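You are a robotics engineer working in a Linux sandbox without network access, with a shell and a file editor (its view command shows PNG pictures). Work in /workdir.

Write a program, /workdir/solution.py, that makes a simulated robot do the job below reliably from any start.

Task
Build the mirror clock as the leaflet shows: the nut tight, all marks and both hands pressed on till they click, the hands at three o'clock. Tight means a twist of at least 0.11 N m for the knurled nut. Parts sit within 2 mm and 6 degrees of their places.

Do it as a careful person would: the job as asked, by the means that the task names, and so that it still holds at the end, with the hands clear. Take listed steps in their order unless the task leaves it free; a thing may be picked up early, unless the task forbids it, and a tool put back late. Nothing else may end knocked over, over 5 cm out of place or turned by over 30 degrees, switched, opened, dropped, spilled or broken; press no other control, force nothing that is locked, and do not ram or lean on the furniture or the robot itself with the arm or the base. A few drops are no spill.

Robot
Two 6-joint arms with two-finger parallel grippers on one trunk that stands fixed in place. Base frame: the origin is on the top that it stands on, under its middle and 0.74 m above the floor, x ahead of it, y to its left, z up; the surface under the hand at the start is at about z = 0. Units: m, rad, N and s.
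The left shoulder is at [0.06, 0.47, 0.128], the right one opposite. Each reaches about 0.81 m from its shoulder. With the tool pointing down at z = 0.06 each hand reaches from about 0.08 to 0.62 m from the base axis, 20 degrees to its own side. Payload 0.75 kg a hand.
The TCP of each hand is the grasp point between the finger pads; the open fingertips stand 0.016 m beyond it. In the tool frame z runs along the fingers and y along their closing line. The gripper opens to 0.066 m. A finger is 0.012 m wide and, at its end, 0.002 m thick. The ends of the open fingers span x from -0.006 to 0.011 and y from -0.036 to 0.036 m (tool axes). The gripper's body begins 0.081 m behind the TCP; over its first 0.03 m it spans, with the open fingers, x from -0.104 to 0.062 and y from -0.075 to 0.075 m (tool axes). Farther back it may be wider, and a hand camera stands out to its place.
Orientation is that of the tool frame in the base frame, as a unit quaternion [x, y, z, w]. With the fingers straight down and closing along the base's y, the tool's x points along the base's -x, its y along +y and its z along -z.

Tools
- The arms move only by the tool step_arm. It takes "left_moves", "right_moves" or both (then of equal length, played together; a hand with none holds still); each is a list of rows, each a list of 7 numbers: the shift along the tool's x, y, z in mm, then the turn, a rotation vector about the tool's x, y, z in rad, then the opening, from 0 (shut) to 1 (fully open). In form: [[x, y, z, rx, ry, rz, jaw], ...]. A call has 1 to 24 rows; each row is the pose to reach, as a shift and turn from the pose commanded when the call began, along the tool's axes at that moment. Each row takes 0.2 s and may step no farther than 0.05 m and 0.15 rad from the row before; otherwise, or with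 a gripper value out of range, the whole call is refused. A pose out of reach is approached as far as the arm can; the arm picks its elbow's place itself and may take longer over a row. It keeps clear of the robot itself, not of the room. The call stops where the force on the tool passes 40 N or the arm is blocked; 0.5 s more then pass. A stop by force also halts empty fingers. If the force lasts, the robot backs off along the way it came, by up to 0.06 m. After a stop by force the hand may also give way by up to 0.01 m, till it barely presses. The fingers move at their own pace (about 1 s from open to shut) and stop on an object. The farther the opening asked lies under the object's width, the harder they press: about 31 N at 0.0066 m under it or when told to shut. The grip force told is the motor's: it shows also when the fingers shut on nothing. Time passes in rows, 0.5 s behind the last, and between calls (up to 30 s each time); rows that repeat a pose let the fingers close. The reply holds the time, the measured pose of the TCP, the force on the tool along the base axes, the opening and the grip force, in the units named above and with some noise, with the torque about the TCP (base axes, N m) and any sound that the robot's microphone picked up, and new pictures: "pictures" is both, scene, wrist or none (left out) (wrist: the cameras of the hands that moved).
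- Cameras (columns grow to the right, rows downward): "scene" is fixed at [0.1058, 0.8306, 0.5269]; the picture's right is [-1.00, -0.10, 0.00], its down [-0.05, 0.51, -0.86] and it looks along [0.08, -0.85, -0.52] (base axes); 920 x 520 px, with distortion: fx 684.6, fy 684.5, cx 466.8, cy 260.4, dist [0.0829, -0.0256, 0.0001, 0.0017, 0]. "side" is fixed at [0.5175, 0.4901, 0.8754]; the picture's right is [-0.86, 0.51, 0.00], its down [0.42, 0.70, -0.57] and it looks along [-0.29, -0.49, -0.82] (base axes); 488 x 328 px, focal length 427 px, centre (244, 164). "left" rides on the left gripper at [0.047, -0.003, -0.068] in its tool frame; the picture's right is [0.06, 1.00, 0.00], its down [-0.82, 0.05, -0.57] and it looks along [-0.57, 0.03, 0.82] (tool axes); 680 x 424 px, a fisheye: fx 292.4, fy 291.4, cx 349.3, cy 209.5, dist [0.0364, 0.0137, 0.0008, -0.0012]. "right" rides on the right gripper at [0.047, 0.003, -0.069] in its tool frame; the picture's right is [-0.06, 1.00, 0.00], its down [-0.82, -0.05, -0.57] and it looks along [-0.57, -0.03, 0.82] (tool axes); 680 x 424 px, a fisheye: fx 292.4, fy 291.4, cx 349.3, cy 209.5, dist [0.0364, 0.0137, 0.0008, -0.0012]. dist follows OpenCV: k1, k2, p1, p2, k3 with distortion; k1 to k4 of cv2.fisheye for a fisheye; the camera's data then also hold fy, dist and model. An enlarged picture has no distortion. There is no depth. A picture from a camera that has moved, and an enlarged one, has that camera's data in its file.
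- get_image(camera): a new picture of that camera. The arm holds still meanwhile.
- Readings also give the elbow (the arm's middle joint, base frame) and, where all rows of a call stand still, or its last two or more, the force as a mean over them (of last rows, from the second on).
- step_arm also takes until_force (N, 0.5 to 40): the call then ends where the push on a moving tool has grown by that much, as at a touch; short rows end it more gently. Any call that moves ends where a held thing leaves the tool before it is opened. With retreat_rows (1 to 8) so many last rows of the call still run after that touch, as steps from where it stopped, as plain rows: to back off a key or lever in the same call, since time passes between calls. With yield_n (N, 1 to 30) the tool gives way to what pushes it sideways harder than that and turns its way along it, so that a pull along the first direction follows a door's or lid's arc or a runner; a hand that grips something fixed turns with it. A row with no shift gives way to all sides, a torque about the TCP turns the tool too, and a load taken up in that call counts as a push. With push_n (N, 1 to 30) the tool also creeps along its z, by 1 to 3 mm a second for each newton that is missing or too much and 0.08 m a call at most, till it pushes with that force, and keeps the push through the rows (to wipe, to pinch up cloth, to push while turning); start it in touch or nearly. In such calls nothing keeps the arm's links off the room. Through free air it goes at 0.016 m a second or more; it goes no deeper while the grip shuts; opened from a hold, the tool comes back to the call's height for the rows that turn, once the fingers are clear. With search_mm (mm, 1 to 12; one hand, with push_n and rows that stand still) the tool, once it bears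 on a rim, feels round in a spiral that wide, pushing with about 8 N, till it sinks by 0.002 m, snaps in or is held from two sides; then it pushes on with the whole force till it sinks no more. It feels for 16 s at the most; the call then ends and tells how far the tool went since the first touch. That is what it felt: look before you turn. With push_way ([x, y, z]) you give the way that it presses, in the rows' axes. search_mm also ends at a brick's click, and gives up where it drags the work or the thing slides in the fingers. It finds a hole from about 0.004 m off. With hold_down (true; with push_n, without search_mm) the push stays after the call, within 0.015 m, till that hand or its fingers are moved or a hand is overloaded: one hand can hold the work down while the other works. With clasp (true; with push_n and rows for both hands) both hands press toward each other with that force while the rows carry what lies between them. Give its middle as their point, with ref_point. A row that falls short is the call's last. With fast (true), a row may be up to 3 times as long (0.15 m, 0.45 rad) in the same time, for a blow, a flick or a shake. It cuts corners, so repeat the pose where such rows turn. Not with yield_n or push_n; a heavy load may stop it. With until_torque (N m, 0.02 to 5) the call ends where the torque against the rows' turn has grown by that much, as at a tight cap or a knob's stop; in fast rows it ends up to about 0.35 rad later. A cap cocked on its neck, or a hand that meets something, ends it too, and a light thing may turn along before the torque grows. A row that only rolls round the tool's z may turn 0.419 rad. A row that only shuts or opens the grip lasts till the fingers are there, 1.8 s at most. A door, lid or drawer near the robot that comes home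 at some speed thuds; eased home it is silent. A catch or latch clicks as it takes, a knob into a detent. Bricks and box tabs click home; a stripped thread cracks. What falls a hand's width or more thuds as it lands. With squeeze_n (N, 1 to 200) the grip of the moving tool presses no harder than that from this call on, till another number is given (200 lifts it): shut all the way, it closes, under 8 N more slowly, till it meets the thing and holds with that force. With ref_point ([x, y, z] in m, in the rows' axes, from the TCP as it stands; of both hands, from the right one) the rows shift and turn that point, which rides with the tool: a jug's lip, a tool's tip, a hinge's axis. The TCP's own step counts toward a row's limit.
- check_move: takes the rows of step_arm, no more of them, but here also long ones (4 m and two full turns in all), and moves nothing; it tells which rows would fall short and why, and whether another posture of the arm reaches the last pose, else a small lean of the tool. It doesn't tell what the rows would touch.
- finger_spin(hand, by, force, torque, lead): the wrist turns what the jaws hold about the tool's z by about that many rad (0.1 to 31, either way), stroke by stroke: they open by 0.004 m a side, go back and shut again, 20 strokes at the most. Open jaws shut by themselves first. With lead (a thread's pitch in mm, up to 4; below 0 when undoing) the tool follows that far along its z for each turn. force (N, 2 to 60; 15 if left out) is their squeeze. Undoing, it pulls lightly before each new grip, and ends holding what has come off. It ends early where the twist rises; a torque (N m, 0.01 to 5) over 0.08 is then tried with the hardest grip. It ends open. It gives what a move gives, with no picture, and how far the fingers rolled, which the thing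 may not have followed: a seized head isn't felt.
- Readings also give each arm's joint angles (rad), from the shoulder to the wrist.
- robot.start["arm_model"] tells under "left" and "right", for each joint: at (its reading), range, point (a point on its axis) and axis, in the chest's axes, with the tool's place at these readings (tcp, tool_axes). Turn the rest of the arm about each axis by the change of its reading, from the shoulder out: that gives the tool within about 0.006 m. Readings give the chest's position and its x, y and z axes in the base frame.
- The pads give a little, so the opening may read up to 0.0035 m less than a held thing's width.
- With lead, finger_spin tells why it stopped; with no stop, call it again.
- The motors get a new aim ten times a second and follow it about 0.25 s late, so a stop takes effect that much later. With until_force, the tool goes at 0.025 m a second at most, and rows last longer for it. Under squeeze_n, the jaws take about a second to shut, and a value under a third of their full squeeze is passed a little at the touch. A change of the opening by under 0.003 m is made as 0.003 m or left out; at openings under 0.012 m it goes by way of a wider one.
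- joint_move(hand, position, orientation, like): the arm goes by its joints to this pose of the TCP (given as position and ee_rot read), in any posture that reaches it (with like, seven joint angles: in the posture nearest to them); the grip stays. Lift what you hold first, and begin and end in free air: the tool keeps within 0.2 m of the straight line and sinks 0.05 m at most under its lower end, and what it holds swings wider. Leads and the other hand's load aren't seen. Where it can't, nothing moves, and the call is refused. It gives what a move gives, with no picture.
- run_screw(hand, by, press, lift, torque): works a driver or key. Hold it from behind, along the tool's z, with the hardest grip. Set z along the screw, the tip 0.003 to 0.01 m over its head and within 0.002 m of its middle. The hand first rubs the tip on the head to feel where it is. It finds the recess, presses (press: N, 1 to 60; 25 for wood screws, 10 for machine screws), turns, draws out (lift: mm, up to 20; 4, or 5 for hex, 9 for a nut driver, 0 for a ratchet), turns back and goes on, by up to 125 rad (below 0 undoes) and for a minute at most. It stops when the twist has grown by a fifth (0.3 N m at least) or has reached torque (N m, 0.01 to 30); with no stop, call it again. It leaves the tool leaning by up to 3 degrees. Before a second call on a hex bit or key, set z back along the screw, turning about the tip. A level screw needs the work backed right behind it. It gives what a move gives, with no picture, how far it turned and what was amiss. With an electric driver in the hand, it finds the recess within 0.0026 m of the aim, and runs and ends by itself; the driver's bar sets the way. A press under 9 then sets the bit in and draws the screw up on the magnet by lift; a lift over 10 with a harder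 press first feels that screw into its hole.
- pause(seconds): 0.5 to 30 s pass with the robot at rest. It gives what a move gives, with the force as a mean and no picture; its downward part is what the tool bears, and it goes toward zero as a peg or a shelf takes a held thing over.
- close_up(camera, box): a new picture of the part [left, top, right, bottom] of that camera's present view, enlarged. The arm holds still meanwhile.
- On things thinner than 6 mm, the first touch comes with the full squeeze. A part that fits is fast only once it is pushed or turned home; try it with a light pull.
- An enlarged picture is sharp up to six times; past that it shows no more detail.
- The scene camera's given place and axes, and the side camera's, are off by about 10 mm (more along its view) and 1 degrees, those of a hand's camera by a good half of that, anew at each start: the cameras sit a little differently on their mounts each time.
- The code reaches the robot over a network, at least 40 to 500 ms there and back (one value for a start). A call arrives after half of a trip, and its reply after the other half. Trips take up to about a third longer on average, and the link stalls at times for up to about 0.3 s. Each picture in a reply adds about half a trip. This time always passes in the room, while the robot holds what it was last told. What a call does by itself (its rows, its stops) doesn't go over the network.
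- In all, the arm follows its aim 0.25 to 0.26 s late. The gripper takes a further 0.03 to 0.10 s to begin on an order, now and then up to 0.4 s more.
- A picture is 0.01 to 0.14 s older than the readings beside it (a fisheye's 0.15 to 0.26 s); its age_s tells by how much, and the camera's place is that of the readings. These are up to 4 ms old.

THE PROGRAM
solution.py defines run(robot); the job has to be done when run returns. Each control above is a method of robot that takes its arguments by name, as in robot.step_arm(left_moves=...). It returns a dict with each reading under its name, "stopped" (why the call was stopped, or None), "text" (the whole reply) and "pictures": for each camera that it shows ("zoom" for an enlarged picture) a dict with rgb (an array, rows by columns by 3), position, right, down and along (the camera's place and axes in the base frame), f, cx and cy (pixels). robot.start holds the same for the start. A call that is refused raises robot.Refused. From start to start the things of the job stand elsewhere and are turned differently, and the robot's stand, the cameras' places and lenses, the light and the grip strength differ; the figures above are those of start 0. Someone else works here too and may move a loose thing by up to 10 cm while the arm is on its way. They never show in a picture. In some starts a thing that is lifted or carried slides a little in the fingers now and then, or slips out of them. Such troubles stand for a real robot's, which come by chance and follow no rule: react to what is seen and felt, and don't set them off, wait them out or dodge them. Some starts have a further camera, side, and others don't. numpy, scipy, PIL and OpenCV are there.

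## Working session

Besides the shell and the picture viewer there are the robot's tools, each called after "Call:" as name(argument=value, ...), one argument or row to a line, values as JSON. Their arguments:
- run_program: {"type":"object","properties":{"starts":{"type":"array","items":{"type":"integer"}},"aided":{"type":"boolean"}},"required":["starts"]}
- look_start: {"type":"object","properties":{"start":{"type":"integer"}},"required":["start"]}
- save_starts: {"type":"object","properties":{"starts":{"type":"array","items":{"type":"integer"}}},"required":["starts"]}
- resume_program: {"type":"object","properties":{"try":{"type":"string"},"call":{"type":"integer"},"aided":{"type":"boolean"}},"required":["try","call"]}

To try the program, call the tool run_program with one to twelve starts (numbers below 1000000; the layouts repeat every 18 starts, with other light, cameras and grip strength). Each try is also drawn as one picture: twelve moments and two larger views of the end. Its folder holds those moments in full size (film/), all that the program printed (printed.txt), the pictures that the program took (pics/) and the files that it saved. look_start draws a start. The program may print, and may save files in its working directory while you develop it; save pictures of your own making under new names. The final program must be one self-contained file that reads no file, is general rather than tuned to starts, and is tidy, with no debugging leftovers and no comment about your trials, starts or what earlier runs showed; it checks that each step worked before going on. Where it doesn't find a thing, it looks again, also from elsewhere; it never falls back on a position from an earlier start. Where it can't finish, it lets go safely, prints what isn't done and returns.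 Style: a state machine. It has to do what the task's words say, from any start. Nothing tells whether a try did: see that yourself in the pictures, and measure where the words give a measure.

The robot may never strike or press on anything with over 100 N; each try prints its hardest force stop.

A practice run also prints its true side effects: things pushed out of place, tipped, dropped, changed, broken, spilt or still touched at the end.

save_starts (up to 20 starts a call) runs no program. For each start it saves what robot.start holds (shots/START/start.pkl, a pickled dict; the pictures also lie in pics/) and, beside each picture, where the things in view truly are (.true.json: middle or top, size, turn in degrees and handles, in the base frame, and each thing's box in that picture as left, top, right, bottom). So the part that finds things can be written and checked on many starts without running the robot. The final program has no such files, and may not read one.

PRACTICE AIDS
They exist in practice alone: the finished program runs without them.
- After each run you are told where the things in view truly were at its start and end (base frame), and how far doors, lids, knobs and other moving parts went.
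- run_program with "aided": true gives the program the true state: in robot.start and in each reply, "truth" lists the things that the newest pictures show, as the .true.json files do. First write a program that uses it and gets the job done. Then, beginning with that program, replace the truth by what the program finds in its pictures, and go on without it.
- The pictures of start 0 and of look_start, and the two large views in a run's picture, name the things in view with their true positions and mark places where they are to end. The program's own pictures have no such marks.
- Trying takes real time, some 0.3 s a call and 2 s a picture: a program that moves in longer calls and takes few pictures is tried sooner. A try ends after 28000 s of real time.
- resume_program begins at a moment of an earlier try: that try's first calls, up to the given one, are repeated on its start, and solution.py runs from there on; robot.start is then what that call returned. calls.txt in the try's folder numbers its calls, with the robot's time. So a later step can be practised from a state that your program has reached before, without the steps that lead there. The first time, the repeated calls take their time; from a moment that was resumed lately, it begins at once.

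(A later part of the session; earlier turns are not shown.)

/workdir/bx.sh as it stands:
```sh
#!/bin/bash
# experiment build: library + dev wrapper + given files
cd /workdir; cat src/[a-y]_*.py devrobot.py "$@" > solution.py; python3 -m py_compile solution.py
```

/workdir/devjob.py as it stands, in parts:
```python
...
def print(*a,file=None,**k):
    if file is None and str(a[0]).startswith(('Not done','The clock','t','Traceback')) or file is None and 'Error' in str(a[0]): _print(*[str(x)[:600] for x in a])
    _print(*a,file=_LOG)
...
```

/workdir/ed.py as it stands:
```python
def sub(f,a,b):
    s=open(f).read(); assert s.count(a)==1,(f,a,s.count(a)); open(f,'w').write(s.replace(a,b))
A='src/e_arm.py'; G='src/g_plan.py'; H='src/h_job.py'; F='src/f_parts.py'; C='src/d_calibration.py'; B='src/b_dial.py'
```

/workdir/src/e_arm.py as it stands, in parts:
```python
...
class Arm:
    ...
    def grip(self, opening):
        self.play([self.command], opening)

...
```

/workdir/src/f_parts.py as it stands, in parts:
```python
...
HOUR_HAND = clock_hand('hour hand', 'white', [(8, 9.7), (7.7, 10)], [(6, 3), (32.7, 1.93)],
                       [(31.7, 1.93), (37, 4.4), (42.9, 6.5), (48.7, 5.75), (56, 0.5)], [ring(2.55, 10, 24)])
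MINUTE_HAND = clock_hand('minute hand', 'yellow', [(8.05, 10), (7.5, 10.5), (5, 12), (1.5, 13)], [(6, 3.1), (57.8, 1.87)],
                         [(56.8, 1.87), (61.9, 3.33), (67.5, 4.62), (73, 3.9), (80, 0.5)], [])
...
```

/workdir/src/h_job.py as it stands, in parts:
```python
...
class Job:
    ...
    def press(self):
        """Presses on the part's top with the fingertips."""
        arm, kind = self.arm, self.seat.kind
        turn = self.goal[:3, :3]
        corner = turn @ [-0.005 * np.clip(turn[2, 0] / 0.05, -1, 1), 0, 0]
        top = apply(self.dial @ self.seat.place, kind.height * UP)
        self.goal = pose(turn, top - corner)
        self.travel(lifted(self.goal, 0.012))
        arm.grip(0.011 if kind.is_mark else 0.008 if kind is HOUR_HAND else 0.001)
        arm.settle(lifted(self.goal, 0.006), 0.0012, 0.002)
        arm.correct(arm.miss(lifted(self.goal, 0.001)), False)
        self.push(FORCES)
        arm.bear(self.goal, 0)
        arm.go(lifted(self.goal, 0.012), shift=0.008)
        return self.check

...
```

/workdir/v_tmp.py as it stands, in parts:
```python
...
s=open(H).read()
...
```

View /tmp/m1.png

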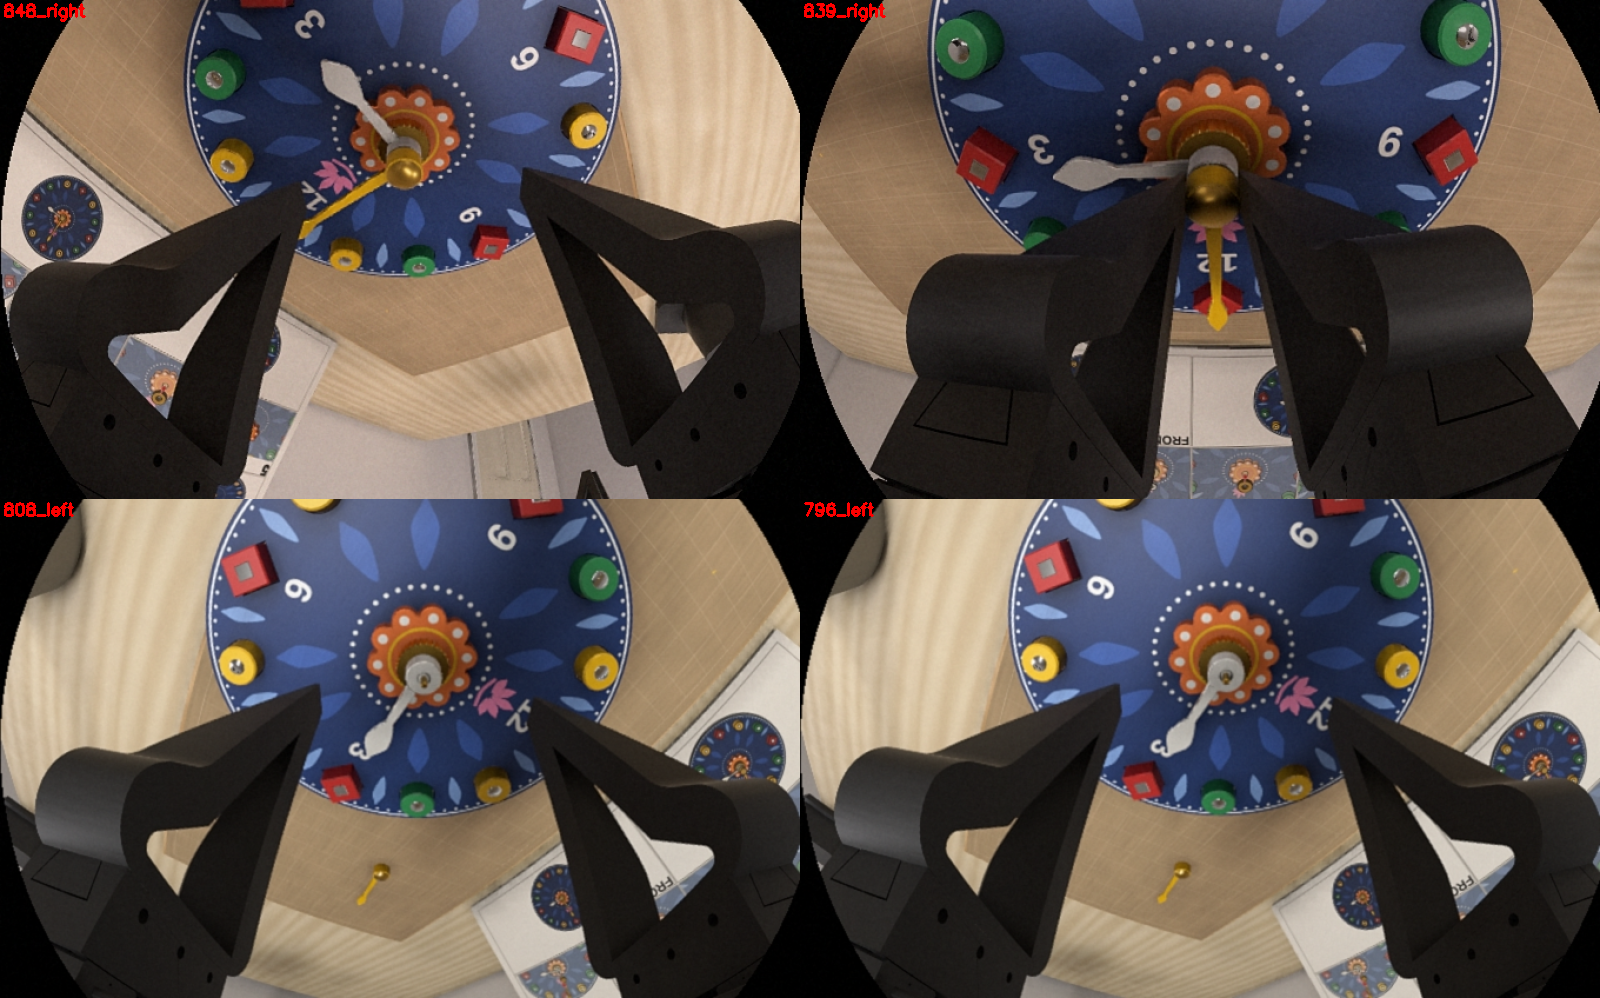

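View /tmp/m2.png

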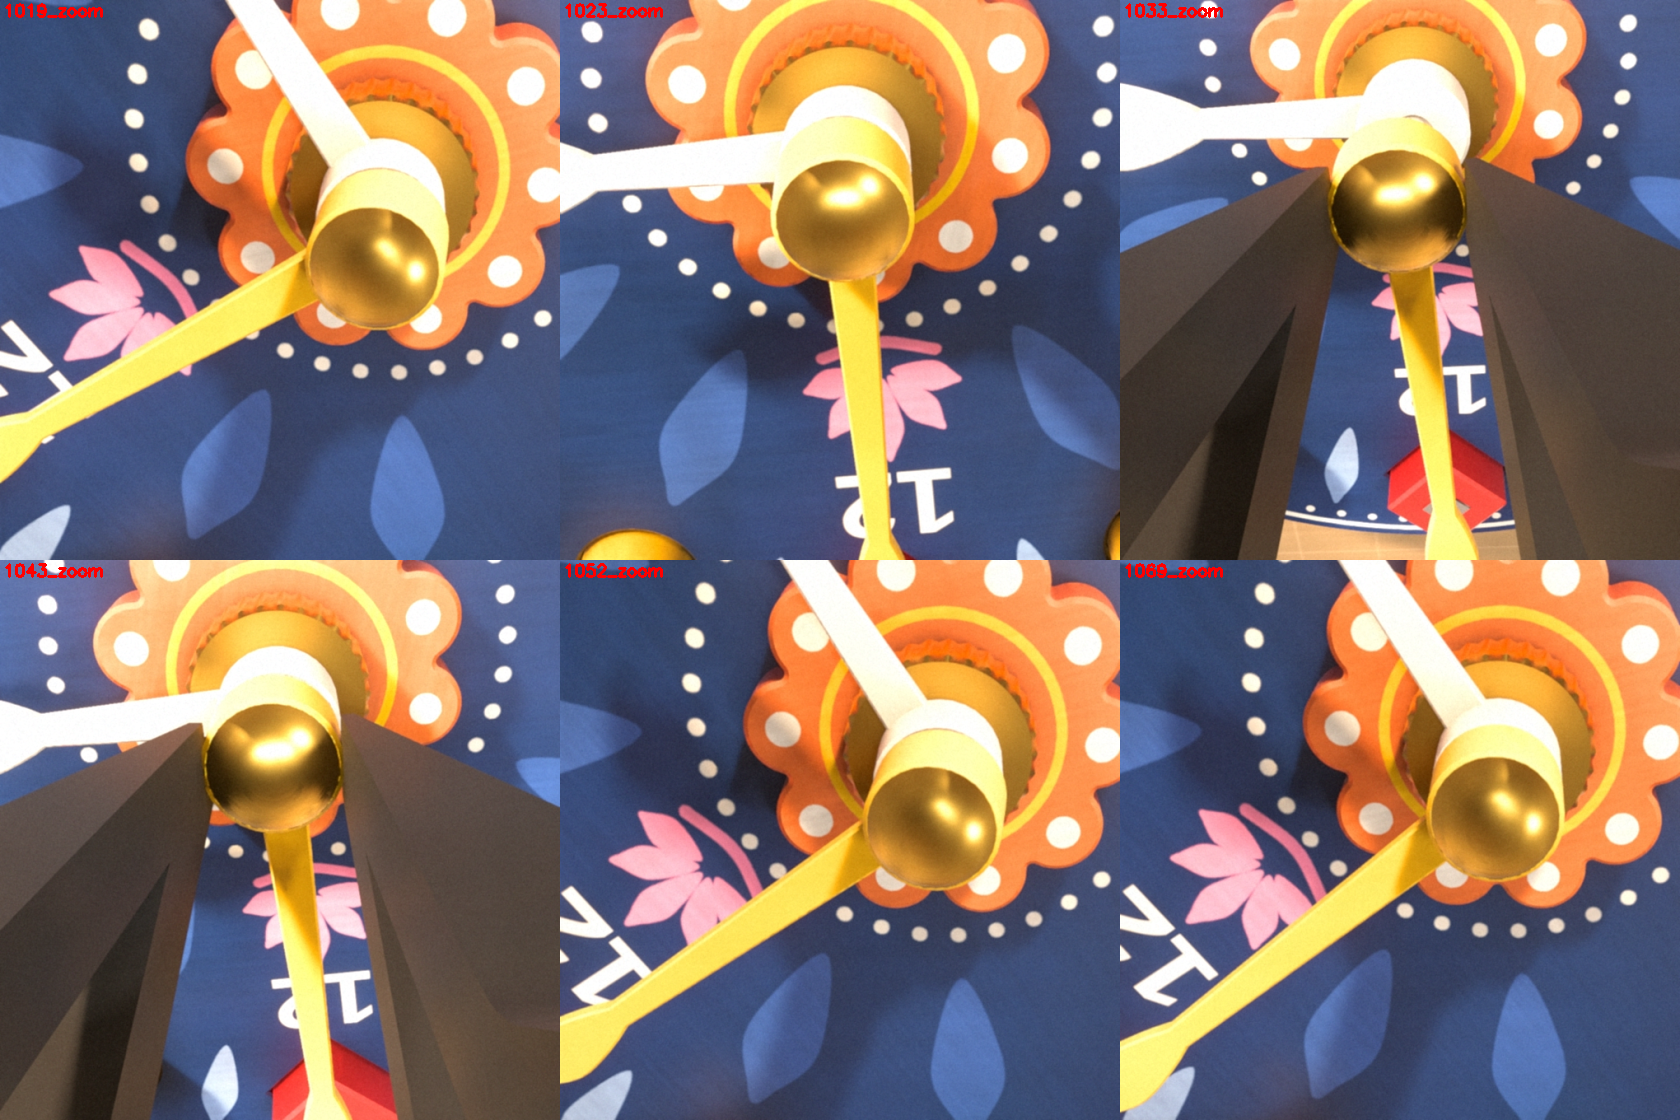

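```bash
cd /workdir && cat > /tmp/hands.py <<'E'
import re,glob,numpy as np
for name in ('hour hand','minute hand'):
    print(name); first=[]; turns=[]; pairs=[]
    for f in sorted(glob.glob('runs/02[5-8]_*/log.txt')):
        state=None; seq=[]
        for l in open(f):
            m=re.match(r'== (\w+) . (.*?) t\d',l)
            if m:
                state,seat=m.groups()
                if seat==name and state in('insert','press'): seq.append(state[0])
            m=re.match(r'seated \[(.*?)\] t(\S+) y(\S+)',l)
            if m and state=='check' and seat==name: seq.append(float(m.group(3)))
        for a,b,c in zip(seq,seq[1:],seq[2:]):
            if b=='p' and isinstance(a,float) and isinstance(c,float): turns.append(c-a); pairs.append((f[5:16],a,c))
        for a,b in zip(seq,seq[1:]):
            if a=='i' and isinstance(b,float): first.append(b)
    print(' after insert',len(first),np.sort(np.round(first,1)))
    print(' turn in press',len(turns),np.sort(np.round(turns,1)))
    print(' ',[p for p in pairs if abs(p[1]-p[2])>1.2])
E
python3 /tmp/hands.py
```

```text
hour hand
 after insert 28 [-8.2 -1.7 -0.6 -0.5 -0.4 -0.4 -0.3 -0.2 -0.2 -0.1 -0.1 -0.1 -0.1  0.
  0.   0.1  0.1  0.2  0.2  0.3  0.3  0.4  0.4  0.5  0.6  1.8  2.2  8.7]
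 turn in press 15 [-0.3 -0.3 -0.3 -0.2 -0.2 -0.1 -0.1  0.   0.   0.   0.1  0.1  0.2  0.2
  0.4]
  []
minute hand
 after insert 25 [-4.5 -3.2 -3.1 -2.3 -2.  -1.7 -1.6 -1.6 -1.5 -1.5 -0.4 -0.4 -0.3 -0.2
 -0.2 -0.1 -0.1  0.1  0.2  1.6  2.1  6.4  8.8 17.5 21.6]
 turn in press 12 [-2.1 -1.3  0.2  0.5  0.9  1.1  1.2  1.7  1.9  2.3  2.5  2.9]
  [('026_start12', -0.4, 1.5), ('027_start50', -1.6, 1.3), ('027_start55', -1.6, 0.9), ('027_start58', -0.2, -1.5), ('028_start61', -1.7, 0.6), ('028_start64', 0.1, -2.0), ('028_start66', -2.3, -0.6)]
```

```bash
cd /workdir && cat o_hands.py; grep -n -A12 "^MINUTE_HAND\|^HOUR_HAND" src/f_parts.py | cut -c1-200 | head -50; sed -n 1,60p src/f_parts.py | cut -c1-170; awk '/== press . minute/{p=1} p' runs/027_start50/log.txt | head -40 | cut -c1-170
```

```text
ONLY=lambda s:s.kind.is_hand
LIMIT=560
67:HOUR_HAND = clock_hand('hour hand', 'white', [(8, 9.7), (7.7, 10)], [(6, 3), (32.7, 1.93)],
68-                       [(31.7, 1.93), (37, 4.4), (42.9, 6.5), (48.7, 5.75), (56, 0.5)], [ring(2.55, 10, 24)])
69:MINUTE_HAND = clock_hand('minute hand', 'yellow', [(8.05, 10), (7.5, 10.5), (5, 12), (1.5, 13)], [(6, 3.1), (57.8, 1.87)],
70-                         [(56.8, 1.87), (61.9, 3.33), (67.5, 4.62), (73, 3.9), (80, 0.5)], [])
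71-KINDS = [RED, YELLOW, GREEN, ROSETTE, NUT, HOUR_HAND, MINUTE_HAND]
72-
73-
74-def tones(rgb, blur):
75-    """Per pixel: red over green, green over blue and brightness, as logarithms."""
76-    c = np.log(cv2.GaussianBlur(rgb.astype(np.float32), (0, 0), blur) + 8)
77-    return np.dstack([c[..., 0] - c[..., 1], c[..., 1] - c[..., 2], c[..., 1]])
78-
79-
80-def table_tones(picture):
81-    red, yellow, light = np.moveaxis(tones(picture.rgb, 0.6), -1, 0)


# ---------------------------------------------------------------- the parts and how they look
# Part frame: origin in the middle of the underside (of a hand's hub), z up, x along a hand's blade or to a lobe.

MAT_Z = 0.008
ROUND = np.pi / 18  # the step in which round parts are turned


def turned(*levels, count=32, phase=0.0):
    """The corners of a solid of revolution, given as (radius, height) levels."""
    return np.concatenate([ring(radius, z, count, phase) for radius, z in levels])


def blade(half_outline):
    return np.array([(x, side * y, z) for x, y in half_outline for side in (-1, 1) for z in (0.8, 2.8)])


def postures(tilts, ways, turns):
    """Orientations to try: each tilt toward each of several ways, with each turn about the part's own axis."""
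    return np.array([rot_z(way) @ rot_y(np.radians(tilt)) @ rot_z(turn - way)
                     for tilt in tilts
                     for way in (np.arange(ways) * 2 * np.pi / ways if tilt % 180 else [0])
                     for turn in (np.add(turns, way) if tilt == 90 else turns)])


class Kind:
    """A kind of part, sizes in millimetres: convex solids, inlays of another colour on top, and rims seen on top."""

    def __init__(self, name, colour, solids, inlays, rims, symmetry, orientations, width, tips):
        self.name, self.colour, self.orientations = name, colour, orientations
        self.solids, self.inlays, self.rims = ([0.001 * np.asarray(x) for x in group] for group in (solids, inlays, rims))
        self.corners = np.concatenate(self.solids)
        self.height = self.corners[:, 2].max()
        self.middle = np.array([0, 0, self.height / 2])
        self.centre = (self.corners.min(0) + self.corners.max(0)) / 2
        self.radius = np.linalg.norm(self.corners - self.centre, axis=1).max()
        self.turns = np.array([pose(rot_z(a)) for a in np.arange(0, 6.28, symmetry)])  # those that leave it the same
        self.is_mark, self.is_hand = name.endswith('mark'), name.endswith('hand')
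        skews = (0.15, 0.3, 0.45) if self.is_hand else (0.2,) if symmetry > ROUND else ()
        self.skews = [pose(rot_z(a)) for a in (0, *np.outer(skews, [1, -1]).ravel())]  # those by which it may be off
        self.width = 0.001 * width  # between the fingers
        self.tips = 0.001 * tips  # how high above its underside the fingertips take it
        self.cloud = np.r_[self.corners[::3], np.linspace(self.middle, self.corners[self.corners[:, 0].argmax()], 12)]


def round_mark(colour):
    return Kind(colour + ' mark', colour, [turned((10.4, 0), (11, 0.6), (11, 15.1), (10.1, 16))], [ring(4.6, 16, 32)], [],
                ROUND, postures((0, 20, 40, 90, 180), 18, [0]), 22, 8)


def clock_hand(name, colour, hub, stem, leaf, rims):
    return Kind(name, colour, [turned((7, 0), (8, 1), *hub), blade(stem), blade(leaf)], [], rims,
                2 * np.pi, None, 16.5, 3.5)


YELLOW, GREEN = round_mark('yellow'), round_mark('green')
RED = Kind('red mark', 'red', [turned((13.3, 0), (14.15, 0.6), (14.15, 15.4), (13.3, 16), count=4, phase=np.pi / 4)],
           [ring(5.65, 16, 4, np.pi / 4)], [], np.pi / 2,
           postures((0, 20, 40, 90, 180), 18, np.radians(np.arange(0, 90, 10))), 20, 8)
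== press r minute hand t388 call253 w1143
  [254 step_ r t394 w1149 n10]  [317.6  32.8 112.2] F [-5.6, -13.7, -0.8] w 0.0655 0.2  
  [255 step_ r t396 w1152 n1]  [317.4  32.8 111.8] F [-6.3, -12.3, -1.5] w 0.0 24.2  
  [256 step_ r t397 w1154 n2]  [316.7  34.8 105.4] F [3.2, 6.4, 3.8] w 0.0 23.8  
  [257 step_ r t398 w1156 n2]  [314.   35.8 101.3] F [1.6, 5.8, 2.8] w 0.0 23.4  
  [258 step_ r t399 w1159 n2]  [316.3  34.7 101.7] F [-7.1, -18.6, -3.5] w 0.0 23.5  
   settled off [0.6, -1.0, -1.1, -1.7, -0.9, 0.6]
  [259 step_ r t401 w1162 n2]  [316.5  35.4  99.1] F [4.3, 9.0, 2.6] w 0.0 23.6  
  [260 step_ r t402 w1169 n3]  [314.6  33.9  96.9] F [-3.5, -9.2, 5.0] w 0.0 23.2  
   bear 4 off [-1.2, -1.9, 0.1, -7.0, 7.5, -6.0]
  [261 step_ r t404 w1176 n3]  [314.6  33.9  96.5] F [-2.7, -8.8, 12.4] w 0.0 23.0  
   bear 9 off [-1.3, -1.9, -0.3, -7.2, 9.5, -4.0]
  [262 step_ r t405 w1182 n3]  [314.5  34.   96.4] F [6.1, 12.2, 23.1] w 0.0 23.3  
   bear 14 off [-1.3, -1.7, -0.4, -3.2, 7.5, -3.8]
  [263 step_ r t406 w1189 n3]  [314.8  33.7  96.6] F [4.3, 8.0, 25.4] w 0.0 24.1  
   bear 18 off [-1.1, -2.0, -0.2, -1.0, 11.4, -5.6]
  [264 step_ r t408 w1196 n3]  [315.2  33.9  96.1] F [6.9, 12.6, 31.6] w 0.0 23.6  ['heard: snap']
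   bear 22 off [-0.8, -1.7, -0.6, 5.4, 21.3, -9.0]
  [265 step_ r t409 w1207 n3]  [315.7  34.3  96.8] F [-5.1, -12.5, -2.2] w 0.0 23.3  
   bear 0 off [-0.1, -1.4, 0.0, -3.2, 5.5, -3.8]
  [266 step_ r t411 w1210 n2]  [315.8  34.4 109.2] F [-5.2, -14.2, -4.8] w 0.0 23.2  
== check r minute hand t411 call266 w1210
  [267 step_ r t414 w1215 n10]  [298.3  18.5 130. ] F [6.9, 15.9, 2.8] w 0.0661 0.1  
  [269 get_image pic71]
dial [313.6, 38.5, 36.3] t0.1 y-0.3
  [270 close_up pic72]
measure minute hand s0.92 [313.4, 38.7, 67.4] t0.2 y1.0 guess-off [-0.3, 0.2, -0.4, -4.0, 1.9, 22.8]
seated [-0.3, 0.2, -0.4] t0.3 y1.3
TRUE centre rosette -27.0 knurled nut 104.0 minute hand -89.0
== choose r minute hand t414 call270 w1223
== finish r minute hand t414 call270 w1223
  [271 step_ r t421 w1235 n22]  [ 312.1 -470.7  184.6] F [7.7, 1.7, 2.7] w 0.0661 0.1  
The clock is built.
t421 calls 271 pics 72
```

```bash
cd /workdir && cp src/h_job.py /tmp/h_job_037.py && python3 - <<'E'
from ed import *
sub(H,"""        arm.grip(0.011 if kind.is_mark else 0.008 if kind is HOUR_HAND else 0.001)
""","""        arm.grip(0.011 if kind.is_mark else 0.008)  # under two fingertips that stand apart, the part does not turn
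""")
E
cat > o_min.py <<'E'
ONLY=lambda s:s.kind is MINUTE_HAND
LIMIT=420
E
./bx.sh devjob.py o_min.py
```

```text
(no output)
```

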